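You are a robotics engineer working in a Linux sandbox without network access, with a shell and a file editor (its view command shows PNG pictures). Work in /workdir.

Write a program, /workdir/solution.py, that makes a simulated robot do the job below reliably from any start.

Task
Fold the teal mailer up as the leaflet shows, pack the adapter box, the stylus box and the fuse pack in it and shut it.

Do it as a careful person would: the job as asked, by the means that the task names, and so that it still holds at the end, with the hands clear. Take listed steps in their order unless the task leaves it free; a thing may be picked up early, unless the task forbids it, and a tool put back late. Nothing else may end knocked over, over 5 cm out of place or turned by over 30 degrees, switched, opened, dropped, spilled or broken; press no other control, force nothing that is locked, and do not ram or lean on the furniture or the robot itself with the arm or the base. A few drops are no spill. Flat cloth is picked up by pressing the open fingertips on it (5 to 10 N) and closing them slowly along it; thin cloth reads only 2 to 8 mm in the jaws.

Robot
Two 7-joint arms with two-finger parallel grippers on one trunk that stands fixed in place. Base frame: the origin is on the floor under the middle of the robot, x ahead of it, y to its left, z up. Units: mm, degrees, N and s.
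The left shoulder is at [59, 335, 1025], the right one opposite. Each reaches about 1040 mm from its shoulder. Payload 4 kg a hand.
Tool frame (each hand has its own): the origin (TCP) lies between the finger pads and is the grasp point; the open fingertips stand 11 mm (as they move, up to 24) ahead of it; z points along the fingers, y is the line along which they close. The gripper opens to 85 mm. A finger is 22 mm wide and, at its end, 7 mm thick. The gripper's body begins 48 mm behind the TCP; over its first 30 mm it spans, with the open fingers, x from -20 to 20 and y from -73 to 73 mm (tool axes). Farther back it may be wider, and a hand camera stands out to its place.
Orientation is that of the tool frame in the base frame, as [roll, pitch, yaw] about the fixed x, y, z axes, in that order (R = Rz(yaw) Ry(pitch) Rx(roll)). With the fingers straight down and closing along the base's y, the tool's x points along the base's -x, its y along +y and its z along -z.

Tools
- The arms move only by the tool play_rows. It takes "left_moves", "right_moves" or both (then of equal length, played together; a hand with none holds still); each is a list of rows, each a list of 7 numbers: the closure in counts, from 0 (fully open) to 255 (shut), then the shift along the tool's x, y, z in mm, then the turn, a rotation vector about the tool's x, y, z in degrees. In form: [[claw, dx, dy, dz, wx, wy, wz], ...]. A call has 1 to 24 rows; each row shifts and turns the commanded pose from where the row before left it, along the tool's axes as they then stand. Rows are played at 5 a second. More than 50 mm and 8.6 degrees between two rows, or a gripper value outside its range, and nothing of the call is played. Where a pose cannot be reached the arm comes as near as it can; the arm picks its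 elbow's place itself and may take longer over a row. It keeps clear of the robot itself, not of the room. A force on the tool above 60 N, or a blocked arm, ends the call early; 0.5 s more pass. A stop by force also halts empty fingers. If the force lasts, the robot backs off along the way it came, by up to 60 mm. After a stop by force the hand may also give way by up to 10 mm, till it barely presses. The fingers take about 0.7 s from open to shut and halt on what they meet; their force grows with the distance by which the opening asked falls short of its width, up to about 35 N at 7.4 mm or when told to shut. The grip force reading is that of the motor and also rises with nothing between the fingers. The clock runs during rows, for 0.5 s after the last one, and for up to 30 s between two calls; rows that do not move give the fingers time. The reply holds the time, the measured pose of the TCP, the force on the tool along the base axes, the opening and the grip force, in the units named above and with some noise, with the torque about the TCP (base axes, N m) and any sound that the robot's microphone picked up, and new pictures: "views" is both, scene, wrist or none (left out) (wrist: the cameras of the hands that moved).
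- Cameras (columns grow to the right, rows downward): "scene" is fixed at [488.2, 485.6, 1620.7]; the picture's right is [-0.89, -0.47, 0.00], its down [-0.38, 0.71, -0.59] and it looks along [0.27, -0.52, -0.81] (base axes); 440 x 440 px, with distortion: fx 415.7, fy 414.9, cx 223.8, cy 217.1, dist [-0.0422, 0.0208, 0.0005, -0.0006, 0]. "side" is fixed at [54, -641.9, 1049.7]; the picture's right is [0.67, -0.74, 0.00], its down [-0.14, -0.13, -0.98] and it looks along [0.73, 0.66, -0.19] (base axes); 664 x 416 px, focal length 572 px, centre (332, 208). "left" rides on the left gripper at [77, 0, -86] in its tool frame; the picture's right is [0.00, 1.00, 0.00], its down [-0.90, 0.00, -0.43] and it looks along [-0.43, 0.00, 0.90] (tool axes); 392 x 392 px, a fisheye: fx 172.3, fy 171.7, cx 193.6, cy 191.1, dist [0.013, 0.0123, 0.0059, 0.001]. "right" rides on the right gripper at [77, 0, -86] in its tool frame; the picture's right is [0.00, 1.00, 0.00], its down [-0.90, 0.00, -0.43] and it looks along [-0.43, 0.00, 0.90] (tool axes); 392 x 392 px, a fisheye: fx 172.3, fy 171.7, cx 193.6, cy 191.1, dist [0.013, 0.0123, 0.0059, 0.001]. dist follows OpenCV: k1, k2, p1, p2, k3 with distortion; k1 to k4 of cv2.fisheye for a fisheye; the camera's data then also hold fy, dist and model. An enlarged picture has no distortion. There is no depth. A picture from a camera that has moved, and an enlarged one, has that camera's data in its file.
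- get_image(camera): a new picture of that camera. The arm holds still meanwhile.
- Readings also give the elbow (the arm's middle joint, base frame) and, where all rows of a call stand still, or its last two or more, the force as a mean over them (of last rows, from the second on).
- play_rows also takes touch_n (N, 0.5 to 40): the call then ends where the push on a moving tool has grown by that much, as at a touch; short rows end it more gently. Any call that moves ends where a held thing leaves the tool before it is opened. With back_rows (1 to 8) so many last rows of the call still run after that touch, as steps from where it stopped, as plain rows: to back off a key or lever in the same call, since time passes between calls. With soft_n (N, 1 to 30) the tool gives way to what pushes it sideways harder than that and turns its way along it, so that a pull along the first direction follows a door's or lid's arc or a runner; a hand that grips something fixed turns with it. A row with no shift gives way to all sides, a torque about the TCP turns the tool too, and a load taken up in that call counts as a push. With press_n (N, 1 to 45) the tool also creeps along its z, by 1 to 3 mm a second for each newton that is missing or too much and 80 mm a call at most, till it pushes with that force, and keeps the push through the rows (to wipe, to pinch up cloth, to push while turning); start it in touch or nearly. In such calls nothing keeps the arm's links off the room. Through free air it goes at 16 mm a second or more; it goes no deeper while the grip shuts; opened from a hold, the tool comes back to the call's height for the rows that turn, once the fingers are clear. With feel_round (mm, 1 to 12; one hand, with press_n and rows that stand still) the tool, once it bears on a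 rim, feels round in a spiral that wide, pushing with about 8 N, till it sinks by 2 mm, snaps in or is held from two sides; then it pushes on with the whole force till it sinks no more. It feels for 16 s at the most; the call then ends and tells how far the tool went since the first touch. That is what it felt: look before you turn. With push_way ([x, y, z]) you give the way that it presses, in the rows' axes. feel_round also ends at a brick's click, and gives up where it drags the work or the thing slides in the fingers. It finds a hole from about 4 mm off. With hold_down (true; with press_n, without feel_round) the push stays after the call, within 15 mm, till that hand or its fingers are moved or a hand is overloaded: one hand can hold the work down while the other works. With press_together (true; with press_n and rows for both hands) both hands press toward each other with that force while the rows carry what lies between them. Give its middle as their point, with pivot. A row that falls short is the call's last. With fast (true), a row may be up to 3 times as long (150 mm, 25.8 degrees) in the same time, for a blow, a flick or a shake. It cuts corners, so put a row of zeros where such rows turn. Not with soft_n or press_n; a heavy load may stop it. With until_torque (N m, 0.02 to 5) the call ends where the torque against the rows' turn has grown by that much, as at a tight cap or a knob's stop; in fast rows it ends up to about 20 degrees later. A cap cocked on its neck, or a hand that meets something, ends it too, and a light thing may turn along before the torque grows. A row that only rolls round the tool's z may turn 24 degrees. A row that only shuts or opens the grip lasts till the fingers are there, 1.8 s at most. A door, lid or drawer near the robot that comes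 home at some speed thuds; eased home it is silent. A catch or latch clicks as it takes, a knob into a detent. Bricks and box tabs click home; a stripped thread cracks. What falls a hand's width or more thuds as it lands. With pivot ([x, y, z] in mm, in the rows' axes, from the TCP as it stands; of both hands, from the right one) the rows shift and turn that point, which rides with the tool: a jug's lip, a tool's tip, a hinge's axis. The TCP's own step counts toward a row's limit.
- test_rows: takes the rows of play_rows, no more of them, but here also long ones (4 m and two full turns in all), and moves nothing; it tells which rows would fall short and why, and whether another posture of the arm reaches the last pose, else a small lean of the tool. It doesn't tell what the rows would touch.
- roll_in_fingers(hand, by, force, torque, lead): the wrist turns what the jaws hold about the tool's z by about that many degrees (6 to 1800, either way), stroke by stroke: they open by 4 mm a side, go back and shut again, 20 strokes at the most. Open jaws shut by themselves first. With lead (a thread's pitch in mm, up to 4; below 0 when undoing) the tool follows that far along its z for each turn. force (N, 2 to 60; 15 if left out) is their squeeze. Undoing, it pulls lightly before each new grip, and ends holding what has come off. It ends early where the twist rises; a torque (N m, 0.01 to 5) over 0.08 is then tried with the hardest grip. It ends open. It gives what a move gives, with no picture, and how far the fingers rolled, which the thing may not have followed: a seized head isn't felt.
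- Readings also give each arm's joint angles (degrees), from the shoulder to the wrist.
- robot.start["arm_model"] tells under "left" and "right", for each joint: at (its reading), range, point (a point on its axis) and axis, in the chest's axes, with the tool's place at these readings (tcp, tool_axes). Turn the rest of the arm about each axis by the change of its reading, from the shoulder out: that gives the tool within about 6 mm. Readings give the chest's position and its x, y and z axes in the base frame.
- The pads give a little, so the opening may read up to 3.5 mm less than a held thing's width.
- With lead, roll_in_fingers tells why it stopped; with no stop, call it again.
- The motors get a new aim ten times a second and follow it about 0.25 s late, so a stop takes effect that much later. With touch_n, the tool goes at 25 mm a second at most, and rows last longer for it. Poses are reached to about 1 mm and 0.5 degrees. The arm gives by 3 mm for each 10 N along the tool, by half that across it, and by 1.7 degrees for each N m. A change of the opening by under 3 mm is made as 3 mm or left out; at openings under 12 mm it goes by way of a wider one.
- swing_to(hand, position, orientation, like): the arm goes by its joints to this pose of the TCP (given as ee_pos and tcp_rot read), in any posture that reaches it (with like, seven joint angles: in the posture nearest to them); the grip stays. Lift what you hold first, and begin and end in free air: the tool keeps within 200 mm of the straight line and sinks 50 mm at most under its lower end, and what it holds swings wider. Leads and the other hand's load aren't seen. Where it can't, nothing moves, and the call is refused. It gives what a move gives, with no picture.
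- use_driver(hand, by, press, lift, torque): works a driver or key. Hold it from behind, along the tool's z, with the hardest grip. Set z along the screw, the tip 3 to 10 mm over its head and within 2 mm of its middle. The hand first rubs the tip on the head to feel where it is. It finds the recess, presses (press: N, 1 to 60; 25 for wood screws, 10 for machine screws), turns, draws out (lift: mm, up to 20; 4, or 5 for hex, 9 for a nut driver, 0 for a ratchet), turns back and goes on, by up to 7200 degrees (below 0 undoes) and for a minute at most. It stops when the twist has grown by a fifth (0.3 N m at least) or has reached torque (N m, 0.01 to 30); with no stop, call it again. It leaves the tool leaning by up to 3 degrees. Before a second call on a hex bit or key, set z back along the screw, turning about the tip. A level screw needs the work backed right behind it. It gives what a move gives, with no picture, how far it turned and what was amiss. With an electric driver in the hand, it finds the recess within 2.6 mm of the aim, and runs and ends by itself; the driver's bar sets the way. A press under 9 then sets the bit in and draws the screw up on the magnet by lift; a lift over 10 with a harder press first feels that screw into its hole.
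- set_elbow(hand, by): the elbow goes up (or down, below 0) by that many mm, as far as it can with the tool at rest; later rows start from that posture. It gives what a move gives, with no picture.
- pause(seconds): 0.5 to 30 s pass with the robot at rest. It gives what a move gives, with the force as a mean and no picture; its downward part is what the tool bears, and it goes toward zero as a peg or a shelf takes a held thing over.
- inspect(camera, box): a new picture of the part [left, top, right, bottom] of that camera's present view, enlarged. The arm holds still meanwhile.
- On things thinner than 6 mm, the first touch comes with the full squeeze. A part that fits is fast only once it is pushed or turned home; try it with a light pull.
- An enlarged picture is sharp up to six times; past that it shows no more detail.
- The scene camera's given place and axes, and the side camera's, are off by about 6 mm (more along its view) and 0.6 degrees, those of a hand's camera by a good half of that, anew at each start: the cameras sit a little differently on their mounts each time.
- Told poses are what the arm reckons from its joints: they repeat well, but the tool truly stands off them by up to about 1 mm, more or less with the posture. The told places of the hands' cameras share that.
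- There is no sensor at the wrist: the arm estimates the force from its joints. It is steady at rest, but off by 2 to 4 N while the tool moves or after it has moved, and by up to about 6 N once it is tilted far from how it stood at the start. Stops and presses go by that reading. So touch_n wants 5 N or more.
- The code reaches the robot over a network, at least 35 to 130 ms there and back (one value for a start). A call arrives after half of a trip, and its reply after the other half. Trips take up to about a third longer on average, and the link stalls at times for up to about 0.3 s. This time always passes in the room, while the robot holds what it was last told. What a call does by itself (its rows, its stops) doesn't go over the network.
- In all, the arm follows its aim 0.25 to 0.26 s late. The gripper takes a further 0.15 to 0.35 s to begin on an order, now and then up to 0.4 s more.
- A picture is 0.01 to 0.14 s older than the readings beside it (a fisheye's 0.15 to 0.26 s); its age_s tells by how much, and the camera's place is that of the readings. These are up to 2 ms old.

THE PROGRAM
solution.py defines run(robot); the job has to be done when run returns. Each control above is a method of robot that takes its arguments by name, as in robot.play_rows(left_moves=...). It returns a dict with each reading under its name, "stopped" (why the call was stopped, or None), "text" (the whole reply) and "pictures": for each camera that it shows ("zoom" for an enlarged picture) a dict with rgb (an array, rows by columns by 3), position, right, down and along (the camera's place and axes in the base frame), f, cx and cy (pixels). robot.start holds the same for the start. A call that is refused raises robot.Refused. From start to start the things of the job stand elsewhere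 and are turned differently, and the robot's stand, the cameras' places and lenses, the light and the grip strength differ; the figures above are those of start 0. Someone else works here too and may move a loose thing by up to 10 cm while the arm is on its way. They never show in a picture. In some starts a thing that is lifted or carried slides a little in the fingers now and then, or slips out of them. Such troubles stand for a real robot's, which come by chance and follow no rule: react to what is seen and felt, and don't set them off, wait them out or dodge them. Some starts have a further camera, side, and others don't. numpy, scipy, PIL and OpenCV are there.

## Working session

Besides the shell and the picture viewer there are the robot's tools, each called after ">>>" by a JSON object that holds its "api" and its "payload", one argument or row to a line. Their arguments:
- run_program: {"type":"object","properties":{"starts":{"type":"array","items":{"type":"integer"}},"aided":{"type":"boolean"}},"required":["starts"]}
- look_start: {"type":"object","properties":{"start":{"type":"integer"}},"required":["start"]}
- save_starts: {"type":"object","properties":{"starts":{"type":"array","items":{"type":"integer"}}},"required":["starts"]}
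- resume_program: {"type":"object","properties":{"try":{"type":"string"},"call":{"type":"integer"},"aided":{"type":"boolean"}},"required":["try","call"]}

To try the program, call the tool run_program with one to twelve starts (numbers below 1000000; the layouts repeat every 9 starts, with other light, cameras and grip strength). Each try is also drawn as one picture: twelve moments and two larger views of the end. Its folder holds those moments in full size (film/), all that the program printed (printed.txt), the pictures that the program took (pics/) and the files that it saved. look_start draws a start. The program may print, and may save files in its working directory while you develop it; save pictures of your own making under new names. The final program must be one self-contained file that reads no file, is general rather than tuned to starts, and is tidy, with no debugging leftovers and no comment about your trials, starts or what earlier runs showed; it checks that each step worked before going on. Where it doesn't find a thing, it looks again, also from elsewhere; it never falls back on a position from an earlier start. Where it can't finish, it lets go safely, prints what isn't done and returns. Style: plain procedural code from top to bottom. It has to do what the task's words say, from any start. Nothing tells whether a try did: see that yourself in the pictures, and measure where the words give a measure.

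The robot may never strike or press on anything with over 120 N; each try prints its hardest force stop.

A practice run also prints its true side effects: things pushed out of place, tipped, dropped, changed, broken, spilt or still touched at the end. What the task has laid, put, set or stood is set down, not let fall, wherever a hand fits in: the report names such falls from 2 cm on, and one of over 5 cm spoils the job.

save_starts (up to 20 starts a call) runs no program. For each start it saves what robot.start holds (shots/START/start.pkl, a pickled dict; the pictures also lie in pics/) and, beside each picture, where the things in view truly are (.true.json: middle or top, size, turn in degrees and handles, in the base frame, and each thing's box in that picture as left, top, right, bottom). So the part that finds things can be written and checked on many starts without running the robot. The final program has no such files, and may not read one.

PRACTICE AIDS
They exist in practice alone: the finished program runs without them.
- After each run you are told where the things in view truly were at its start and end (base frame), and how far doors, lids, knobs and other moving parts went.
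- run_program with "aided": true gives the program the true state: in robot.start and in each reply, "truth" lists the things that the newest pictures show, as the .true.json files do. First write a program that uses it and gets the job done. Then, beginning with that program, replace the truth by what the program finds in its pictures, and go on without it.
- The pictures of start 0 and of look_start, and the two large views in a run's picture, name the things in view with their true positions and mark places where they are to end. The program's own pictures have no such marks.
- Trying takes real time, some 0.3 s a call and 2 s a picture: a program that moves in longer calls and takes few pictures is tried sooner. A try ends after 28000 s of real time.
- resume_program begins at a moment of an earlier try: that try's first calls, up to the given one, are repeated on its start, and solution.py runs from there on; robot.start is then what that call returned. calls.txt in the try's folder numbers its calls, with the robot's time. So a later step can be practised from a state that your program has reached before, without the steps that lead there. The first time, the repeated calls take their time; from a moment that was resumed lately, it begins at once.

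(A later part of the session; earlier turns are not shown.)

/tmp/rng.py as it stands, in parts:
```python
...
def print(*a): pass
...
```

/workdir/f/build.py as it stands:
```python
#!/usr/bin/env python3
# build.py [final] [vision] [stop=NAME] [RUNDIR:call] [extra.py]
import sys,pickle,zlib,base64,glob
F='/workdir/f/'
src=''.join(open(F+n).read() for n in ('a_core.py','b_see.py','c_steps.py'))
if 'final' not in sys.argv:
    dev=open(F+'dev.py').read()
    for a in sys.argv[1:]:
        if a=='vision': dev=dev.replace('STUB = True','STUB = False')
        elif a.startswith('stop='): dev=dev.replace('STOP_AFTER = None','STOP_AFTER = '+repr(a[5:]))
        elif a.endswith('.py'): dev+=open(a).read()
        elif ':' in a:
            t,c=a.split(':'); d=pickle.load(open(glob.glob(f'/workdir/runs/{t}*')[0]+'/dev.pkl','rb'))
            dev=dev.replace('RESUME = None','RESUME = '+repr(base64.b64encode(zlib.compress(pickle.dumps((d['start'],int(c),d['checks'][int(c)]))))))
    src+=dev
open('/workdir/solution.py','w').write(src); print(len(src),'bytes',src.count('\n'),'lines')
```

```bash
cd /workdir && cat f/dry.py; nproc; for l in 0 1 2 3 4 5 6 7 8; do (timeout 500 python3 f/dry.py $l > /tmp/dry_$l.txt 2>&1 &) ; done; sleep 200; for l in 0 1 2 3 4 5 6 7 8; do echo "== $l"; tail -12 /tmp/dry_$l.txt | cut -c1-220; done
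```

```text
# kinematic dry run: python3 dry.py layout [y x]
import sys,pickle,numpy as np,builtins,time,json,glob
F='/workdir/f/'
exec(''.join(open(F+n).read() for n in ('a_core.py','b_see.py','c_steps.py')))
k=int(sys.argv[1]); st=pickle.load(open(f'/workdir/shots/{k}/start.pkl','rb'))
T={}
for f in glob.glob(f'/workdir/shots/{k}/pics/*.true.json')+glob.glob(f'/workdir/shots/{k+9}/pics/*.true.json'):
    for t in json.load(open(f))['things']: T[t['name']]=t
LIM=np.array([175,126,175,145,175,117,175])
def where():
    f=sys._getframe(2); n=[]
    while f and len(n)<2:
        if f.f_code.co_name not in ('play','move','swing','enter','<lambda>','call','repeat','fold'): n.append(f'{f.f_code.co_name}:{f.f_lineno}')
        f=f.f_back
    return n
class Fake:
    Refused=ZeroDivisionError; start=st; n=0; swings=0; rows=0
    def __init__(s): s.q={h:np.array(st[HAND[h]+'_joint angles'],float) for h in SIDES}; s.w={h:85 for h in SIDES}; s.p={h:(np.array(st[HAND[h]+'_ee_pos']),Rotation.from_euler('xyz',st[HAND[h]+'_tcp_rot'],degrees=True).as_matrix()) for h in SIDES}
    def reply(s):
        s.n+=1; r={'stopped':None,'clock':0}
        for h in s.p: n=HAND[h]; r.update({n+'_ee_pos':s.p[h][0],n+'_tcp_rot':Rotation.from_matrix(s.p[h][1]).as_euler('xyz',degrees=True),n+'_ft_force':[0,0,10],n+'_grip_width':max(3,s.w[h]+7.5 if s.w[h]<80 else 85),n+'_joint angles':s.q[h]})
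        return r
    def pause(s,**k): return s.reply()
    def swing_to(s,hand,position,orientation,like):
        h=1 if hand=='left' else -1; s.swings+=1
        s.q[h]=np.array(like); s.p[h]=(np.array(position),Rotation.from_euler('xyz',orientation,degrees=True).as_matrix()); return s.reply()
    def play_rows(s,**k):
        for h in SIDES:
            worst=(99,)
            for r in k.get(HAND[h]+'_moves',[]):
                assert np.linalg.norm(r[1:4])<=50 and np.linalg.norm(r[4:])<=8.6; s.rows+=1
                p,R=s.p[h]; s.p[h]=(p+R@np.array(r[1:4]),R@Rotation.from_rotvec(np.radians(r[4:7])).as_matrix()); s.w[h]=85-r[0]/3
                s.q[h],e=follow(h,s.q[h],s.p[h],3); worst=min(worst,(min((LIM-np.abs(s.q[h])).min(),s.q[h][3])-e*1e3,np.round(s.q[h]).astype(int).tolist()))
            if worst[0]<10: print('  tight',where(),HAND[h],round(worst[0]),worst[1])
        return s.reply()
def survey():
    m=T['teal mailer']; S.origin=np.array([*m['centre'][:2],740.]); S.yaw=wrap(m['yaw']+90,180); S.angle={n:0. for n in PANELS}
    for view in VIEWS: look_from(view)
    watch_all()
    S.item={n:(np.array(T[n]['centre'])-[0,0,8.],T[n]['yaw']) for n in ITEMS}; S.edge=np.array([530. if k==0 else 479.5,0,740]); S.edge_yaw=0
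def set_table_height(z): pass
def see_mailer(sides,h): S.angle.update(h); S.heard.append('click'); return True
_push=push_square
def push_square():
    _push(); e=square_way()[2]; S.origin=np.array([S.edge[0]+e-55.4,S.origin[1]+1.5*S.yaw,740]); S.yaw=0.
    if len(sys.argv)>2: S.origin[1]=float(sys.argv[2]); S.origin[0]=float(sys.argv[3]); S.edge[0]=S.origin[0]-96
    print('squared',S.origin)
def see_item(*a): return True
def is_bare(p,shape,own): return shape[0][1]<310
def take_picture(*a): pass
if len(sys.argv)>4:
    exec(open(F+'c_steps.py').read().split('def fold_box')[1].split('# ------')[0].join(['def fold_box','']).replace('-1 if S.origin[1] >= 0 else 1',sys.argv[4]))
    def make_room(z): pass
    def pack(n): pass
_rel=relocate
def relocate(name,spot,yaw,via=()): print('relocate',name,S.item[name][0],'->',spot.round()); _rel(name,spot,yaw,via)
_pick=pick_up
def pick_up(s,name,az,lean,w,d): print('  pick',name,round(wrap(az)),lean,w); return _pick(s,name,az,lean,w,d)
robot=Fake(); t=time.time(); run(robot); print('layout',k,'calls',robot.n,'swings',robot.swings,'rows',robot.rows,round(time.time()-t))
2
== 0
squared [595.98229136  42.5        740.        ]
  pick adapter box 86 7 46
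relocate stylus box [842. 252. 740.] -> [591. 258. 740.]
  pick stylus box -17 -15 60
  pick stylus box 90 7 44
relocate fuse pack [ 822. -365.  740.] -> [ 591. -172.  740.]
  pick fuse pack -25 -15 56
  pick fuse pack -90 7 40
The mailer is folded, packed and shut.
layout 0 calls 352 swings 72 rows 1534 99
== 1
squared [573.68233644  82.5        740.        ]
  pick adapter box 93 7 46
relocate stylus box [863. 269. 740.] -> [569. 298. 740.]
  pick stylus box 16 -25 60
  pick stylus box 90 7 44
  pick fuse pack -112 7 40
The mailer is folded, packed and shut.
layout 1 calls 338 swings 70 rows 1494 95
== 2
squared [574.5  -5.  740. ]
  pick adapter box 85 7 46
  pick stylus box 99 7 44
  pick fuse pack -134 7 40
The mailer is folded, packed and shut.
layout 2 calls 324 swings 68 rows 1460 92
== 3
squared [574.5 -29.  740. ]
  pick adapter box 91 7 46
relocate stylus box [813. 240. 740.] -> [570. 186. 740.]
  pick stylus box -5 -15 60
  pick stylus box 90 7 44
relocate fuse pack [ 864. -249.  740.] -> [ 570. -244.  740.]
  pick fuse pack 12 -25 56
  pick fuse pack -90 7 40
The mailer is folded, packed and shut.
layout 3 calls 351 swings 72 rows 1519 98
== 4
squared [574.5  57.  740. ]
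  pick adapter box 75 7 46
relocate stylus box [774. 272. 740.] -> [570. 272. 740.]
  pick stylus box 176 7 60
  pick stylus box 90 7 44
  pick fuse pack -124 7 40
The mailer is folded, packed and shut.
layout 4 calls 337 swings 70 rows 1495 98
== 5
squared [574.5 -44.5 740. ]
  pick adapter box 84 7 46
relocate stylus box [803. 189. 740.] -> [570. 170. 740.]
  pick stylus box -31 -15 60
  pick stylus box 90 7 44
relocate fuse pack [ 849. -390.  740.] -> [ 570. -260.  740.]
  pick fuse pack 13 -15 56
  pick fuse pack -90 7 40
The mailer is folded, packed and shut.
layout 5 calls 352 swings 72 rows 1539 99
== 6
squared [574.5 -88.  740. ]
relocate adapter box [566. 211. 740.] -> [566. 247. 740.]
  pick adapter box -101 7 46
  pick adapter box 90 7 46
  pick stylus box 102 7 44
relocate fuse pack [ 823. -344.  740.] -> [ 570. -303.  740.]
  pick fuse pack -48 -15 56
  pick fuse pack -90 7 40
The mailer is folded, packed and shut.
layout 6 calls 355 swings 76 rows 1544 102
== 7
squared [574.5 -41.  740. ]
  pick adapter box 75 7 46
  pick stylus box 85 7 44
  pick fuse pack -63 7 40
The mailer is folded, packed and shut.
layout 7 calls 323 swings 68 rows 1451 90
== 8
squared [574.5 -30.5 740. ]
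relocate adapter box [748. 164. 740.] -> [784. 200. 740.]
  pick adapter box 173 7 72
relocate adapter box [784. 200. 740.] -> [570. 184. 740.]
  pick adapter box -180 7 72
  pick adapter box 90 7 46
  pick stylus box 116 7 44
  pick fuse pack -92 7 40
The mailer is folded, packed and shut.
layout 8 calls 353 swings 76 rows 1528 100
```

```bash
cd /workdir && python3 -m pyflakes solution.py 2>&1 | head; python3 - <<'E'
import ast,re
src=open('/workdir/solution.py').read()
t=ast.parse(src)
names=[n.name for n in t.body if isinstance(n,(ast.FunctionDef,ast.ClassDef))]
for n in t.body:
    if isinstance(n,ast.Assign):
        for x in ast.walk(n.targets[0]):
            if isinstance(x,ast.Name): names.append(x.id)
for n in names:
    if len(re.findall(r'\b'+n+r'\b',src))<2: print('unused',n)
print(max(len(l) for l in src.splitlines()))
print([l for l in src.splitlines() if re.search(r'open\(|truth|pickle|import ',l)])
E
```

```text
python3.13: No module named pyflakes
unused run
134
['import re', 'from types import SimpleNamespace', 'import cv2', 'import numpy as np', 'from scipy.optimize import least_squares', 'from scipy.spatial.transform import Rotation']
```

```bash
cd /workdir && python3 f/build.py final && cp solution.py /tmp/solution_final_a.py && md5sum solution.py
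```

```text
76709 bytes 1721 lines
0679d5b36180b19305989ed684fbd4e1  solution.py
```

>>> {"api": "run_program", "payload": {
  "starts": [100,101,102,103,104,105,106,107,108,109,110,111],
  "aided": false
}}

```text
start 100: the program ran to its end; ended at 1087 s after 457 calls; force stops 0; side effects: none; picture: runs/071_start100/film.png
truly, at the start (base frame, mm): teal mailer middle [596.0, 66.0, 741.0], turned -79.0 degrees; adapter box middle [706.0, 310.0, 748.0], turned -87.0 degrees; teal mailer inside top [600.0, 67.0, 743.0], turned -79.0 degrees; stylus box middle [863.0, 270.0, 748.0], turned -74.0 degrees; fuse pack middle [708.0, -250.0, 748.0], turned -112.0 degrees; teal mailer left inner wall middle [558.0, 256.0, 741.0], turned to -0.0 degrees (shut 90.0, open 0.0); teal mailer left wall top middle [565.0, 223.0, 741.0], turned to -0.0 degrees (shut 90.0, open 0.0); teal mailer left outer wall middle [572.0, 189.0, 741.0], turned to -0.0 degrees (shut 90.0, open 0.0); teal mailer left front ear middle [494.0, 160.0, 741.0], turned to -0.0 degrees (shut 90.0, open 0.0); teal mailer left back ear middle [654.0, 192.0, 741.0], turned to 0.0 degrees (shut 90.0, open 0.0); teal mailer right front ear middle [539.0, -60.0, 741.0], turned to -0.0 degrees (shut 90.0, open 0.0); teal mailer left lid wing middle [737.0, 202.0, 741.0], turned to 0.0 degrees (shut 90.0, open 0.0); teal mailer right wall top middle [628.0, -91.0, 741.0], turned to -0.0 degrees (shut 90.0, open 0.0); teal mailer right inner wall middle [635.0, -124.0, 741.0], turned to -0.0 degrees (shut 90.0, open 0.0); teal mailer right outer wall middle [621.0, -57.0, 741.0], turned to -0.0 degrees (shut 90.0, open 0.0); teal mailer front wall middle [515.0, 50.0, 741.0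], turned to 0.0 degrees (shut 90.0, open 0.0)
truly, at the end (base frame, mm): teal mailer middle [595.0, 81.0, 741.0], turned -88.0 degrees; adapter box middle [596.0, 135.0, 751.0], turned 2.0 degrees; teal mailer inside top [599.0, 81.0, 743.0], turned -88.0 degrees; stylus box middle [599.0, 29.0, 751.0], turned -177.0 degrees; fuse pack middle [595.0, 82.0, 751.0], turned -178.0 degrees; teal mailer left wall top middle [593.0, 171.0, 804.0], turned to 91.0 degrees (shut 90.0, open 0.0); teal mailer right wall top middle [598.0, -9.0, 805.0], turned to 88.3 degrees (shut 90.0, open 0.0); teal mailer left lid wing middle [595.0, 163.0, 780.0], turned to 89.0 degrees (shut 90.0, open 0.0); teal mailer left outer wall middle [593.0, 175.0, 773.0], turned to 89.6 degrees (shut 90.0, open 0.0); teal mailer right lid wing middle [599.0, -1.0, 780.0], turned to 89.0 degrees (shut 90.0, open 0.0); teal mailer left inner wall middle [593.0, 167.0, 774.0], turned to 88.3 degrees (shut 90.0, open 0.0); teal mailer right outer wall middle [598.0, -12.0, 773.0], turned to 89.6 degrees (shut 90.0, open 0.0); teal mailer left front ear middle [564.0, 170.0, 772.0], turned to 89.4 degrees (shut 90.0, open 0.0); teal mailer left back ear middle [621.0, 172.0, 771.0], turned to 89.5 degrees (shut 90.0, open 0.0); teal mailer right inner wall middle [598.0, -5.0, 774.0], turned to 91.0 degrees (shut 90.0, open 0.0); teal mailer right front ear middle [569.0, -10.0, 772.0], turned to 89.5 degrees (shut 90.0, open 0.0)
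truly, parts that move: teal mailer left inner wall turns from 90 (shut) to 0 (open) degrees: -0 at the start, -0 to 132.8 on the way, 88.3 at the end; teal mailer left wall top turns from 90 (shut) to 0 (open) degrees: -0 at the start, -0 to 94 on the way, 91 at the end; teal mailer left outer wall turns from 90 (shut) to 0 (open) degrees: -0 at the start, -0.2 to 90.5 on the way, 89.6 at the end; teal mailer left front ear turns from 90 (shut) to 0 (open) degrees: -0 at the start, -27.8 to 165.2 on the way, 89.4 at the end; teal mailer left back ear turns from 90 (shut) to 0 (open) degrees: 0 at the start, -31 to 154 on the way, 89.5 at the end; teal mailer right front ear turns from 90 (shut) to 0 (open) degrees: -0 at the start, -27.8 to 165.1 on the way, 89.5 at the end; teal mailer left lid wing turns from 90 (shut) to 0 (open) degrees: 0 at the start, 0 to 151.5 on the way, 89 at the end; teal mailer right wall top turns from 90 (shut) to 0 (open) degrees: -0 at the start, -0 to 89.7 on the way, 88.3 at the end
Stopped while trying to pack the stylus box: stopped in row 7 (left hand): the held thing left the tool; the commanded pose is now the measured one
The mailer is folded, packed and shut.

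start 101: the program ran to its end; ended at 1041 s after 417 calls; force stops 0; side effects: none; picture: runs/071_start101/film.png
truly, at the start (base frame, mm): teal mailer middle [615.0, -17.0, 741.0], turned -82.0 degrees; adapter box middle [689.0, 248.0, 748.0], turned -95.0 degrees; teal mailer inside top [619.0, -16.0, 743.0], turned -82.0 degrees; stylus box middle [759.0, 260.0, 748.0], turned -81.0 degrees; fuse pack middle [781.0, -316.0, 748.0], turned -134.0 degrees; teal mailer left inner wall middle [589.0, 175.0, 741.0], turned to -0.0 degrees (shut 90.0, open 0.0); teal mailer left wall top middle [593.0, 142.0, 741.0], turned to -0.0 degrees (shut 90.0, open 0.0); teal mailer left front ear middle [519.0, 84.0, 741.0], turned to -0.0 degrees (shut 90.0, open 0.0); teal mailer left outer wall middle [598.0, 107.0, 741.0], turned to -0.0 degrees (shut 90.0, open 0.0); teal mailer right front ear middle [550.0, -139.0, 741.0], turned to -0.0 degrees (shut 90.0, open 0.0); teal mailer left back ear middle [681.0, 106.0, 741.0], turned to 0.0 degrees (shut 90.0, open 0.0); teal mailer right inner wall middle [641.0, -209.0, 741.0], turned to -0.0 degrees (shut 90.0, open 0.0); teal mailer right wall top middle [637.0, -175.0, 741.0], turned to -0.0 degrees (shut 90.0, open 0.0); teal mailer right outer wall middle [632.0, -141.0, 741.0], turned to -0.0 degrees (shut 90.0, open 0.0); teal mailer front wall middle [533.0, -28.0, 741.0], turned to 0.0 degrees (shut 90.0, open 0.0); teal mailer left lid wing middle [764.0, 110.0, 741.0], turned to 0.0 degrees (shut 90.0, open 0.0)
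truly, at the end (base frame, mm): teal mailer middle [596.0, -9.0, 741.0], turned -92.0 degrees; adapter box middle [601.0, 46.0, 751.0], turned -2.0 degrees; teal mailer inside top [600.0, -9.0, 743.0], turned -92.0 degrees; stylus box middle [599.0, -63.0, 751.0], turned -2.0 degrees; fuse pack middle [603.0, -9.0, 751.0], turned 178.0 degrees; teal mailer right wall top middle [593.0, -99.0, 804.0], turned to 91.6 degrees (shut 90.0, open 0.0); teal mailer left wall top middle [600.0, 81.0, 805.0], turned to 89.7 degrees (shut 90.0, open 0.0); teal mailer right lid wing middle [594.0, -91.0, 781.0], turned to 89.0 degrees (shut 90.0, open 0.0); teal mailer right outer wall middle [593.0, -103.0, 773.0], turned to 89.6 degrees (shut 90.0, open 0.0); teal mailer left lid wing middle [600.0, 73.0, 781.0], turned to 89.1 degrees (shut 90.0, open 0.0); teal mailer right inner wall middle [593.0, -95.0, 774.0], turned to 87.8 degrees (shut 90.0, open 0.0); teal mailer left outer wall middle [600.0, 84.0, 773.0], turned to 89.6 degrees (shut 90.0, open 0.0); teal mailer right front ear middle [564.0, -98.0, 772.0], turned to 89.4 degrees (shut 90.0, open 0.0); teal mailer left inner wall middle [600.0, 77.0, 774.0], turned to 89.6 degrees (shut 90.0, open 0.0); teal mailer right back ear middle [621.0, -100.0, 771.0], turned to 89.5 degrees (shut 90.0, open 0.0); teal mailer left front ear middle [571.0, 82.0, 772.0], turned to 89.4 degrees (shut 90.0, open 0.0)
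truly, parts that move: teal mailer left inner wall turns from 90 (shut) to 0 (open) degrees: -0 at the start, -0 to 132.6 on the way, 89.6 at the end; teal mailer left wall top turns from 90 (shut) to 0 (open) degrees: -0 at the start, -0 to 90.6 on the way, 89.7 at the end; teal mailer left front ear turns from 90 (shut) to 0 (open) degrees: -0 at the start, -27.8 to 172 on the way, 89.4 at the end; teal mailer left outer wall turns from 90 (shut) to 0 (open) degrees: -0 at the start, -0.1 to 90.5 on the way, 89.6 at the end; teal mailer right front ear turns from 90 (shut) to 0 (open) degrees: -0 at the start, -27.8 to 165.1 on the way, 89.4 at the end; teal mailer left back ear turns from 90 (shut) to 0 (open) degrees: 0 at the start, -34.1 to 153.1 on the way, 89.5 at the end; teal mailer right inner wall turns from 90 (shut) to 0 (open) degrees: -0 at the start, -0 to 134.5 on the way, 87.8 at the end; teal mailer right wall top turns from 90 (shut) to 0 (open) degrees: -0 at the start, -0 to 94.3 on the way, 91.6 at the end
The mailer is folded, packed and shut.

start 102: the program ran to its end; ended at 1158 s after 482 calls; force stops 0; side effects: none; picture: runs/071_start102/film.png
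truly, at the start (base frame, mm): teal mailer middle [598.0, -29.0, 741.0], turned -90.0 degrees; adapter box middle [707.0, 247.0, 748.0], turned -89.0 degrees; teal mailer inside top [602.0, -29.0, 743.0], turned -90.0 degrees; stylus box middle [813.0, 240.0, 748.0], turned -95.0 degrees; fuse pack middle [864.0, -249.0, 748.0], turned -78.0 degrees; teal mailer left inner wall middle [597.0, 165.0, 741.0], turned to -0.0 degrees (shut 90.0, open 0.0); teal mailer right front ear middle [517.0, -142.0, 741.0], turned to -0.0 degrees (shut 90.0, open 0.0); teal mailer left wall top middle [597.0, 131.0, 741.0], turned to -0.0 degrees (shut 90.0, open 0.0); teal mailer right inner wall middle [599.0, -222.0, 741.0], turned to -0.0 degrees (shut 90.0, open 0.0); teal mailer left front ear middle [516.0, 84.0, 741.0], turned to -0.0 degrees (shut 90.0, open 0.0); teal mailer right wall top middle [599.0, -188.0, 741.0], turned to -0.0 degrees (shut 90.0, open 0.0); teal mailer right outer wall middle [599.0, -154.0, 741.0], turned to -0.0 degrees (shut 90.0, open 0.0); teal mailer left outer wall middle [597.0, 96.0, 741.0], turned to -0.0 degrees (shut 90.0, open 0.0); teal mailer front wall middle [515.0, -29.0, 741.0], turned to 0.0 degrees (shut 90.0, open 0.0); teal mailer left back ear middle [679.0, 84.0, 741.0], turned to 0.0 degrees (shut 90.0, open 0.0); teal mailer right back ear middle [680.0, -141.0, 741.0], turned to 0.0 degrees (shut 90.0, open 0.0)
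truly, at the end (base frame, mm): teal mailer middle [597.0, -28.0, 741.0], turned -92.0 degrees; adapter box middle [611.0, 26.0, 751.0], turned -4.0 degrees; teal mailer inside top [601.0, -28.0, 743.0], turned -92.0 degrees; stylus box middle [603.0, -82.0, 751.0], turned 0.0 degrees; fuse pack middle [604.0, -28.0, 751.0], turned -2.0 degrees; teal mailer right wall top middle [594.0, -118.0, 804.0], turned to 90.7 degrees (shut 90.0, open 0.0); teal mailer left wall top middle [600.0, 63.0, 805.0], turned to 82.6 degrees (shut 90.0, open 0.0); teal mailer right lid wing middle [595.0, -110.0, 780.0], turned to 89.0 degrees (shut 90.0, open 0.0); teal mailer left lid wing middle [601.0, 55.0, 780.0], turned to 89.0 degrees (shut 90.0, open 0.0); teal mailer right outer wall middle [594.0, -121.0, 773.0], turned to 89.6 degrees (shut 90.0, open 0.0); teal mailer left outer wall middle [600.0, 66.0, 773.0], turned to 89.6 degrees (shut 90.0, open 0.0); teal mailer left inner wall middle [600.0, 59.0, 775.0], turned to 96.6 degrees (shut 90.0, open 0.0); teal mailer right inner wall middle [594.0, -114.0, 774.0], turned to 88.7 degrees (shut 90.0, open 0.0); teal mailer left front ear middle [571.0, 64.0, 772.0], turned to 89.4 degrees (shut 90.0, open 0.0); teal mailer right front ear middle [564.0, -117.0, 772.0], turned to 89.4 degrees (shut 90.0, open 0.0); teal mailer right back ear middle [622.0, -119.0, 771.0], turned to 89.5 degrees (shut 90.0, open 0.0)
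truly, parts that move: teal mailer left inner wall turns from 90 (shut) to 0 (open) degrees: -0 at the start, -0 to 134.3 on the way, 96.6 at the end; teal mailer right front ear turns from 90 (shut) to 0 (open) degrees: -0 at the start, -27.8 to 166.9 on the way, 89.4 at the end; teal mailer left wall top turns from 90 (shut) to 0 (open) degrees: -0 at the start, -0 to 83 on the way, 82.6 at the end; teal mailer right inner wall turns from 90 (shut) to 0 (open) degrees: -0 at the start, -0 to 130.8 on the way, 88.7 at the end; teal mailer left front ear turns from 90 (shut) to 0 (open) degrees: -0 at the start, -27.8 to 165.8 on the way, 89.4 at the end; teal mailer right wall top turns from 90 (shut) to 0 (open) degrees: -0 at the start, -0 to 92.4 on the way, 90.7 at the end; teal mailer right outer wall turns from 90 (shut) to 0 (open) degrees: -0 at the start, -0.2 to 90.5 on the way, 89.6 at the end; teal mailer left outer wall turns from 90 (shut) to 0 (open) degrees: -0 at the start, -0.2 to 90.5 on the way, 89.6 at the end
Stopped while trying to pack the stylus box: stopped in row 8 (left hand): the held thing left the tool; the commanded pose is now the measured one
Stopped while trying to pack the fuse pack: stopped in row 24 (right hand): the held thing left the tool; the commanded pose is now the measured one
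Stopped while trying to pack the fuse pack: stopped in row 10 (right hand): the held thing left the tool; the commanded pose is now the measured one
The mailer is folded, packed and shut.

start 103: the program ran to its end; ended at 1217 s after 498 calls; force stops 0; side effects: none; picture: runs/071_start103/film.png
truly, at the start (base frame, mm): teal mailer middle [612.0, 43.0, 741.0], turned -80.0 degrees; adapter box middle [686.0, 265.0, 748.0], turned -105.0 degrees; teal mailer inside top [616.0, 43.0, 743.0], turned -80.0 degrees; stylus box middle [774.0, 273.0, 748.0], turned -94.0 degrees; fuse pack middle [736.0, -339.0, 748.0], turned -124.0 degrees; teal mailer right front ear middle [551.0, -82.0, 741.0], turned to -0.0 degrees (shut 90.0, open 0.0); teal mailer right inner wall middle [645.0, -148.0, 741.0], turned to -0.0 degrees (shut 90.0, open 0.0); teal mailer right wall top middle [639.0, -115.0, 741.0], turned to -0.0 degrees (shut 90.0, open 0.0); teal mailer right outer wall middle [633.0, -81.0, 741.0], turned to -0.0 degrees (shut 90.0, open 0.0); teal mailer front wall middle [530.0, 29.0, 741.0], turned to 0.0 degrees (shut 90.0, open 0.0); teal mailer right back ear middle [711.0, -54.0, 741.0], turned to 0.0 degrees (shut 90.0, open 0.0); teal mailer left inner wall middle [579.0, 234.0, 741.0], turned to -0.0 degrees (shut 90.0, open 0.0); teal mailer left wall top middle [585.0, 200.0, 741.0], turned to -0.0 degrees (shut 90.0, open 0.0); teal mailer left front ear middle [512.0, 140.0, 741.0], turned to -0.0 degrees (shut 90.0, open 0.0); teal mailer left outer wall middle [591.0, 166.0, 741.0], turned to -0.0 degrees (shut 90.0, open 0.0); teal mailer back wall middle [694.0, 57.0, 741.0], turned to -0.0 degrees (shut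 90.0, open 0.0)
truly, at the end (base frame, mm): teal mailer middle [605.0, 56.0, 741.0], turned -86.0 degrees; adapter box middle [606.0, 110.0, 751.0], turned 5.0 degrees; teal mailer inside top [609.0, 57.0, 743.0], turned -86.0 degrees; stylus box middle [614.0, 3.0, 751.0], turned 6.0 degrees; fuse pack middle [604.0, 55.0, 751.0], turned -176.0 degrees; teal mailer left wall top middle [599.0, 146.0, 805.0], turned to 90.3 degrees (shut 90.0, open 0.0); teal mailer right wall top middle [612.0, -34.0, 804.0], turned to 92.5 degrees (shut 90.0, open 0.0); teal mailer left lid wing middle [601.0, 138.0, 780.0], turned to 90.5 degrees (shut 90.0, open 0.0); teal mailer left outer wall middle [598.0, 150.0, 773.0], turned to 89.6 degrees (shut 90.0, open 0.0); teal mailer right lid wing middle [613.0, -25.0, 780.0], turned to 91.5 degrees (shut 90.0, open 0.0); teal mailer left inner wall middle [599.0, 142.0, 774.0], turned to 89.0 degrees (shut 90.0, open 0.0); teal mailer right outer wall middle [612.0, -37.0, 773.0], turned to 89.6 degrees (shut 90.0, open 0.0); teal mailer left back ear middle [627.0, 148.0, 771.0], turned to 89.5 degrees (shut 90.0, open 0.0); teal mailer left front ear middle [570.0, 144.0, 772.0], turned to 89.4 degrees (shut 90.0, open 0.0); teal mailer right front ear middle [583.0, -36.0, 772.0], turned to 89.4 degrees (shut 90.0, open 0.0); teal mailer right inner wall middle [612.0, -30.0, 774.0], turned to 86.8 degrees (shut 90.0, open 0.0)
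truly, parts that move: teal mailer right front ear turns from 90 (shut) to 0 (open) degrees: -0 at the start, -25.3 to 166.4 on the way, 89.4 at the end; teal mailer right inner wall turns from 90 (shut) to 0 (open) degrees: -0 at the start, -0 to 130.7 on the way, 86.8 at the end; teal mailer right wall top turns from 90 (shut) to 0 (open) degrees: -0 at the start, -0 to 95 on the way, 92.5 at the end; teal mailer right outer wall turns from 90 (shut) to 0 (open) degrees: -0 at the start, -0.2 to 90.5 on the way, 89.6 at the end; teal mailer front wall turns from 90 (shut) to 0 (open) degrees: 0 at the start, 0 to 147.4 on the way, 89.4 at the end; teal mailer right back ear turns from 90 (shut) to 0 (open) degrees: 0 at the start, -30.2 to 156.9 on the way, 89.5 at the end; teal mailer left inner wall turns from 90 (shut) to 0 (open) degrees: -0 at the start, -0 to 133.4 on the way, 89 at the end; teal mailer left wall top turns from 90 (shut) to 0 (open) degrees: -0 at the start, -0 to 93.8 on the way, 90.3 at the end
Stopped while trying to shut the lid: a wing has caught on a side wall
The mailer is folded, packed and shut.

start 104: the program ran to its end; ended at 875 s after 347 calls; force stops 0; side effects: none; picture: runs/071_start104/film.png
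truly, at the start (base frame, mm): teal mailer middle [609.0, -61.0, 741.0], turned -79.0 degrees; adapter box middle [716.0, 197.0, 748.0], turned -96.0 degrees; teal mailer inside top [613.0, -60.0, 743.0], turned -79.0 degrees; stylus box middle [803.0, 189.0, 748.0], turned -121.0 degrees; fuse pack middle [849.0, -390.0, 748.0], turned -77.0 degrees; teal mailer left inner wall middle [572.0, 129.0, 741.0], turned to -0.0 degrees (shut 90.0, open 0.0); teal mailer left wall top middle [578.0, 96.0, 741.0], turned to -0.0 degrees (shut 90.0, open 0.0); teal mailer left outer wall middle [585.0, 62.0, 741.0], turned to -0.0 degrees (shut 90.0, open 0.0); teal mailer left front ear middle [508.0, 34.0, 741.0], turned to -0.0 degrees (shut 90.0, open 0.0); teal mailer right front ear middle [551.0, -187.0, 741.0], turned to -0.0 degrees (shut 90.0, open 0.0); teal mailer front wall middle [528.0, -77.0, 741.0], turned to 0.0 degrees (shut 90.0, open 0.0); teal mailer left back ear middle [668.0, 65.0, 741.0], turned to 0.0 degrees (shut 90.0, open 0.0); teal mailer right outer wall middle [633.0, -183.0, 741.0], turned to -0.0 degrees (shut 90.0, open 0.0); teal mailer right wall top middle [640.0, -218.0, 741.0], turned to -0.0 degrees (shut 90.0, open 0.0); teal mailer right inner wall middle [647.0, -251.0, 741.0], turned to -0.0 degrees (shut 90.0, open 0.0); teal mailer left lid wing middle [750.0, 74.0, 741.0], turned to 0.0 degrees (shut 90.0, open 0.0)
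truly, at the end (base frame, mm): teal mailer middle [590.0, -55.0, 741.0], turned -90.0 degrees; adapter box middle [716.0, 197.0, 748.0], turned -96.0 degrees; teal mailer inside top [594.0, -55.0, 743.0], turned -90.0 degrees; stylus box middle [803.0, 189.0, 748.0], turned -121.0 degrees; fuse pack middle [849.0, -390.0, 748.0], turned -77.0 degrees; teal mailer right lid wing middle [644.0, -161.0, 854.0], turned to 0.2 degrees (shut 90.0, open 0.0); teal mailer left lid wing middle [646.0, 49.0, 854.0], turned to -3.9 degrees (shut 90.0, open 0.0); teal mailer tuck flap middle [647.0, -56.0, 932.0], turned to 0.1 degrees (shut 90.0, open 0.0); teal mailer right wall top middle [590.0, -146.0, 804.0], turned to 92.0 degrees (shut 90.0, open 0.0); teal mailer lid middle [644.0, -56.0, 854.0], turned to -0.8 degrees (shut 90.0, open 0.0); teal mailer left front ear middle [553.0, 51.0, 772.0], turned to 42.1 degrees (shut 90.0, open 0.0); teal mailer left inner wall middle [590.0, 134.0, 757.0], turned to 25.8 degrees (shut 90.0, open 0.0); teal mailer right outer wall middle [590.0, -149.0, 773.0], turned to 89.6 degrees (shut 90.0, open 0.0); teal mailer right inner wall middle [590.0, -142.0, 774.0], turned to 87.4 degrees (shut 90.0, open 0.0); teal mailer right front ear middle [560.0, -146.0, 772.0], turned to 89.4 degrees (shut 90.0, open 0.0); teal mailer left back ear middle [620.0, 35.0, 772.0], turned to 88.2 degrees (shut 90.0, open 0.0)
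truly, parts that move: teal mailer left inner wall turns from 90 (shut) to 0 (open) degrees: -0 at the start, -0 to 49.2 on the way, 25.8 at the end; teal mailer left wall top turns from 90 (shut) to 0 (open) degrees: -0 at the start, -0 to 17.5 on the way, 4.3 at the end; teal mailer left outer wall turns from 90 (shut) to 0 (open) degrees: -0 at the start, -0.3 to 1.6 on the way, 0 at the end; teal mailer left front ear turns from 90 (shut) to 0 (open) degrees: -0 at the start, -27.5 to 80 on the way, 42.1 at the end; teal mailer right front ear turns from 90 (shut) to 0 (open) degrees: -0 at the start, -27.5 to 163.5 on the way, 89.4 at the end; teal mailer front wall turns from 90 (shut) to 0 (open) degrees: 0 at the start, 0 to 148.1 on the way, 88.4 at the end; teal mailer left back ear turns from 90 (shut) to 0 (open) degrees: 0 at the start, -30.5 to 154.6 on the way, 88.2 at the end; teal mailer right outer wall turns from 90 (shut) to 0 (open) degrees: -0 at the start, -0.2 to 90.4 on the way, 89.6 at the end
Gave up at: lock the left side wall.  Not done: fold the mailer, pack the adapter box, pack the stylus box, pack the fuse pack, shut the mailer.

start 105: the program ran to its end; ended at 1131 s after 460 calls; force stops 0; side effects: none; picture: runs/071_start105/film.png
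truly, at the start (base frame, mm): teal mailer middle [624.0, -121.0, 741.0], turned -68.0 degrees; adapter box middle [566.0, 211.0, 748.0], turned -101.0 degrees; teal mailer inside top [627.0, -119.0, 743.0], turned -68.0 degrees; stylus box middle [668.0, 165.0, 748.0], turned -78.0 degrees; fuse pack middle [823.0, -344.0, 748.0], turned -138.0 degrees; teal mailer right front ear middle [591.0, -256.0, 741.0], turned to -0.0 degrees (shut 90.0, open 0.0); teal mailer front wall middle [547.0, -152.0, 741.0], turned to 0.0 degrees (shut 90.0, open 0.0); teal mailer right outer wall middle [672.0, -236.0, 741.0], turned to -0.0 degrees (shut 90.0, open 0.0); teal mailer right wall top middle [685.0, -269.0, 741.0], turned to -0.0 degrees (shut 90.0, open 0.0); teal mailer right inner wall middle [698.0, -300.0, 741.0], turned to -0.0 degrees (shut 90.0, open 0.0); teal mailer left inner wall middle [550.0, 58.0, 741.0], turned to -0.0 degrees (shut 90.0, open 0.0); teal mailer left front ear middle [505.0, -48.0, 741.0], turned to -0.0 degrees (shut 90.0, open 0.0); teal mailer left wall top middle [563.0, 27.0, 741.0], turned to -0.0 degrees (shut 90.0, open 0.0); teal mailer right back ear middle [742.0, -194.0, 741.0], turned to 0.0 degrees (shut 90.0, open 0.0); teal mailer left outer wall middle [576.0, -5.0, 741.0], turned to -0.0 degrees (shut 90.0, open 0.0); teal mailer back wall middle [701.0, -89.0, 741.0], turned to -0.0 degrees (shut 90.0, open 0.0)
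truly, at the end (base frame, mm): teal mailer middle [595.0, -99.0, 741.0], turned -92.0 degrees; adapter box middle [604.0, -46.0, 751.0], turned -2.0 degrees; teal mailer inside top [599.0, -99.0, 743.0], turned -92.0 degrees; stylus box middle [597.0, -153.0, 751.0], turned -1.0 degrees; fuse pack middle [602.0, -100.0, 751.0], turned 178.0 degrees; teal mailer right wall top middle [592.0, -189.0, 805.0], turned to 88.2 degrees (shut 90.0, open 0.0); teal mailer left wall top middle [599.0, -9.0, 804.0], turned to 92.0 degrees (shut 90.0, open 0.0); teal mailer right lid wing middle [593.0, -182.0, 780.0], turned to 89.0 degrees (shut 90.0, open 0.0); teal mailer right outer wall middle [592.0, -193.0, 773.0], turned to 89.6 degrees (shut 90.0, open 0.0); teal mailer left lid wing middle [600.0, -17.0, 780.0], turned to 89.0 degrees (shut 90.0, open 0.0); teal mailer right inner wall middle [592.0, -186.0, 774.0], turned to 91.2 degrees (shut 90.0, open 0.0); teal mailer left outer wall middle [599.0, -6.0, 773.0], turned to 89.6 degrees (shut 90.0, open 0.0); teal mailer right front ear middle [563.0, -188.0, 772.0], turned to 89.4 degrees (shut 90.0, open 0.0); teal mailer left front ear middle [570.0, -8.0, 772.0], turned to 89.4 degrees (shut 90.0, open 0.0); teal mailer left inner wall middle [599.0, -13.0, 774.0], turned to 87.4 degrees (shut 90.0, open 0.0); teal mailer right back ear middle [620.0, -190.0, 771.0], turned to 89.5 degrees (shut 90.0, open 0.0)
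truly, parts that move: teal mailer right front ear turns from 90 (shut) to 0 (open) degrees: -0 at the start, -25.4 to 165.3 on the way, 89.4 at the end; teal mailer front wall turns from 90 (shut) to 0 (open) degrees: 0 at the start, 0 to 147.4 on the way, 89.3 at the end; teal mailer right outer wall turns from 90 (shut) to 0 (open) degrees: -0 at the start, -0.2 to 90.5 on the way, 89.6 at the end; teal mailer right wall top turns from 90 (shut) to 0 (open) degrees: -0 at the start, -0 to 90 on the way, 88.2 at the end; teal mailer right inner wall turns from 90 (shut) to 0 (open) degrees: -0 at the start, -0 to 131.4 on the way, 91.2 at the end; teal mailer left inner wall turns from 90 (shut) to 0 (open) degrees: -0 at the start, -0 to 134.1 on the way, 87.4 at the end; teal mailer left front ear turns from 90 (shut) to 0 (open) degrees: -0 at the start, -25.4 to 165.6 on the way, 89.4 at the end; teal mailer left wall top turns from 90 (shut) to 0 (open) degrees: -0 at the start, -0 to 93.9 on the way, 92 at the end
Stopped while trying to pack the stylus box: stopped in row 16 (left hand): the held thing left the tool; the commanded pose is now the measured one
The mailer is folded, packed and shut.

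start 106: the program ran to its end; ended at 999 s after 403 calls; force stops 0; side effects: none; picture: runs/071_start106/film.png
truly, at the start (base frame, mm): teal mailer middle [630.0, -44.0, 741.0], turned -88.0 degrees; adapter box middle [669.0, 254.0, 748.0], turned -105.0 degrees; teal mailer inside top [634.0, -43.0, 743.0], turned -88.0 degrees; stylus box middle [751.0, 260.0, 748.0], turned -95.0 degrees; fuse pack middle [748.0, -342.0, 748.0], turned -63.0 degrees; teal mailer right front ear middle [552.0, -159.0, 741.0], turned to -0.0 degrees (shut 90.0, open 0.0); teal mailer right wall top middle [636.0, -203.0, 741.0], turned to -0.0 degrees (shut 90.0, open 0.0); teal mailer right inner wall middle [637.0, -237.0, 741.0], turned to -0.0 degrees (shut 90.0, open 0.0); teal mailer right outer wall middle [634.0, -169.0, 741.0], turned to -0.0 degrees (shut 90.0, open 0.0); teal mailer front wall middle [547.0, -47.0, 741.0], turned to 0.0 degrees (shut 90.0, open 0.0); teal mailer left inner wall middle [623.0, 150.0, 741.0], turned to -0.0 degrees (shut 90.0, open 0.0); teal mailer right back ear middle [715.0, -153.0, 741.0], turned to 0.0 degrees (shut 90.0, open 0.0); teal mailer left front ear middle [544.0, 66.0, 741.0], turned to -0.0 degrees (shut 90.0, open 0.0); teal mailer left wall top middle [624.0, 116.0, 741.0], turned to -0.0 degrees (shut 90.0, open 0.0); teal mailer left outer wall middle [625.0, 81.0, 741.0], turned to -0.0 degrees (shut 90.0, open 0.0); teal mailer back wall middle [713.0, -41.0, 741.0], turned to -0.0 degrees (shut 90.0, open 0.0)
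truly, at the end (base frame, mm): teal mailer middle [600.0, -46.0, 741.0], turned -91.0 degrees; adapter box middle [609.0, 9.0, 751.0], turned -3.0 degrees; teal mailer inside top [604.0, -46.0, 743.0], turned -91.0 degrees; stylus box middle [605.0, -100.0, 751.0], turned 0.0 degrees; fuse pack middle [610.0, -46.0, 751.0], turned 179.0 degrees; teal mailer right wall top middle [598.0, -136.0, 804.0], turned to 90.7 degrees (shut 90.0, open 0.0); teal mailer left wall top middle [602.0, 44.0, 804.0], turned to 92.1 degrees (shut 90.0, open 0.0); teal mailer right lid wing middle [599.0, -128.0, 780.0], turned to 89.0 degrees (shut 90.0, open 0.0); teal mailer right outer wall middle [597.0, -139.0, 773.0], turned to 89.6 degrees (shut 90.0, open 0.0); teal mailer left lid wing middle [603.0, 36.0, 780.0], turned to 89.0 degrees (shut 90.0, open 0.0); teal mailer right inner wall middle [598.0, -132.0, 774.0], turned to 88.7 degrees (shut 90.0, open 0.0); teal mailer left outer wall middle [602.0, 48.0, 773.0], turned to 89.6 degrees (shut 90.0, open 0.0); teal mailer right front ear middle [568.0, -135.0, 772.0], turned to 89.4 degrees (shut 90.0, open 0.0); teal mailer left inner wall middle [602.0, 40.0, 774.0], turned to 87.3 degrees (shut 90.0, open 0.0); teal mailer right back ear middle [626.0, -137.0, 771.0], turned to 89.5 degrees (shut 90.0, open 0.0); teal mailer left front ear middle [573.0, 45.0, 772.0], turned to 89.4 degrees (shut 90.0, open 0.0)
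truly, parts that move: teal mailer right front ear turns from 90 (shut) to 0 (open) degrees: -0 at the start, -27.8 to 164 on the way, 89.4 at the end; teal mailer right wall top turns from 90 (shut) to 0 (open) degrees: -0 at the start, -0 to 93.8 on the way, 90.7 at the end; teal mailer right inner wall turns from 90 (shut) to 0 (open) degrees: -0 at the start, -0 to 132.2 on the way, 88.7 at the end; teal mailer right outer wall turns from 90 (shut) to 0 (open) degrees: -0 at the start, -0.2 to 90.4 on the way, 89.6 at the end; teal mailer front wall turns from 90 (shut) to 0 (open) degrees: 0 at the start, 0 to 148.5 on the way, 89.3 at the end; teal mailer left inner wall turns from 90 (shut) to 0 (open) degrees: -0 at the start, -0 to 134.5 on the way, 87.3 at the end; teal mailer right back ear turns from 90 (shut) to 0 (open) degrees: 0 at the start, -30.8 to 158.1 on the way, 89.5 at the end; teal mailer left front ear turns from 90 (shut) to 0 (open) degrees: -0 at the start, -27.8 to 165.2 on the way, 89.4 at the end
The mailer is folded, packed and shut.

start 107: the program ran to its end; ended at 1093 s after 443 calls; force stops 0; side effects: none; picture: runs/071_start107/film.png
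truly, at the start (base frame, mm): teal mailer middle [611.0, -16.0, 741.0], turned -99.0 degrees; adapter box middle [748.0, 164.0, 748.0], turned -97.0 degrees; teal mailer inside top [615.0, -17.0, 743.0], turned -99.0 degrees; stylus box middle [700.0, 263.0, 748.0], turned -64.0 degrees; fuse pack middle [761.0, -296.0, 748.0], turned -92.0 degrees; teal mailer left front ear middle [549.0, 108.0, 741.0], turned to -0.0 degrees (shut 90.0, open 0.0); teal mailer left inner wall middle [642.0, 175.0, 741.0], turned to -0.0 degrees (shut 90.0, open 0.0); teal mailer left wall top middle [637.0, 141.0, 741.0], turned to -0.0 degrees (shut 90.0, open 0.0); teal mailer left outer wall middle [631.0, 107.0, 741.0], turned to -0.0 degrees (shut 90.0, open 0.0); teal mailer front wall middle [530.0, -3.0, 741.0], turned to 0.0 degrees (shut 90.0, open 0.0); teal mailer left back ear middle [710.0, 82.0, 741.0], turned to 0.0 degrees (shut 90.0, open 0.0); teal mailer right inner wall middle [581.0, -208.0, 741.0], turned to -0.0 degrees (shut 90.0, open 0.0); teal mailer right wall top middle [586.0, -174.0, 741.0], turned to -0.0 degrees (shut 90.0, open 0.0); teal mailer right front ear middle [513.0, -115.0, 741.0], turned to -0.0 degrees (shut 90.0, open 0.0); teal mailer right outer wall middle [592.0, -140.0, 741.0], turned to -0.0 degrees (shut 90.0, open 0.0); teal mailer back wall middle [694.0, -30.0, 741.0], turned to -0.0 degrees (shut 90.0, open 0.0)
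truly, at the end (base frame, mm): teal mailer middle [600.0, -28.0, 741.0], turned -92.0 degrees; adapter box middle [604.0, 26.0, 751.0], turned -3.0 degrees; teal mailer inside top [604.0, -29.0, 743.0], turned -92.0 degrees; stylus box middle [601.0, -82.0, 751.0], turned -3.0 degrees; fuse pack middle [604.0, -29.0, 751.0], turned 178.0 degrees; teal mailer right wall top middle [597.0, -118.0, 804.0], turned to 91.5 degrees (shut 90.0, open 0.0); teal mailer left wall top middle [604.0, 62.0, 804.0], turned to 92.3 degrees (shut 90.0, open 0.0); teal mailer right lid wing middle [598.0, -111.0, 780.0], turned to 89.2 degrees (shut 90.0, open 0.0); teal mailer right outer wall middle [596.0, -122.0, 773.0], turned to 89.6 degrees (shut 90.0, open 0.0); teal mailer left lid wing middle [605.0, 54.0, 780.0], turned to 89.0 degrees (shut 90.0, open 0.0); teal mailer right inner wall middle [597.0, -115.0, 774.0], turned to 87.8 degrees (shut 90.0, open 0.0); teal mailer left outer wall middle [604.0, 65.0, 773.0], turned to 89.6 degrees (shut 90.0, open 0.0); teal mailer right front ear middle [567.0, -117.0, 772.0], turned to 89.4 degrees (shut 90.0, open 0.0); teal mailer right back ear middle [625.0, -120.0, 771.0], turned to 89.5 degrees (shut 90.0, open 0.0); teal mailer left inner wall middle [604.0, 58.0, 774.0], turned to 87.1 degrees (shut 90.0, open 0.0); teal mailer left front ear middle [575.0, 63.0, 772.0], turned to 89.4 degrees (shut 90.0, open 0.0)
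truly, parts that move: teal mailer left front ear turns from 90 (shut) to 0 (open) degrees: -0 at the start, -27.8 to 164.8 on the way, 89.4 at the end; teal mailer left inner wall turns from 90 (shut) to 0 (open) degrees: -0 at the start, -0 to 134.2 on the way, 87.1 at the end; teal mailer left wall top turns from 90 (shut) to 0 (open) degrees: -0 at the start, -0 to 94.1 on the way, 92.3 at the end; teal mailer left outer wall turns from 90 (shut) to 0 (open) degrees: -0 at the start, -0.1 to 90.5 on the way, 89.6 at the end; teal mailer front wall turns from 90 (shut) to 0 (open) degrees: 0 at the start, 0 to 148.6 on the way, 89.3 at the end; teal mailer left back ear turns from 90 (shut) to 0 (open) degrees: 0 at the start, -30.4 to 152.7 on the way, 89.5 at the end; teal mailer right inner wall turns from 90 (shut) to 0 (open) degrees: -0 at the start, -0 to 133.9 on the way, 87.8 at the end; teal mailer right wall top turns from 90 (shut) to 0 (open) degrees: -0 at the start, -0 to 94 on the way, 91.5 at the end
The mailer is folded, packed and shut.

start 108: the program ran to its end; ended at 1050 s after 434 calls; force stops 0; side effects: none; picture: runs/071_start108/film.png
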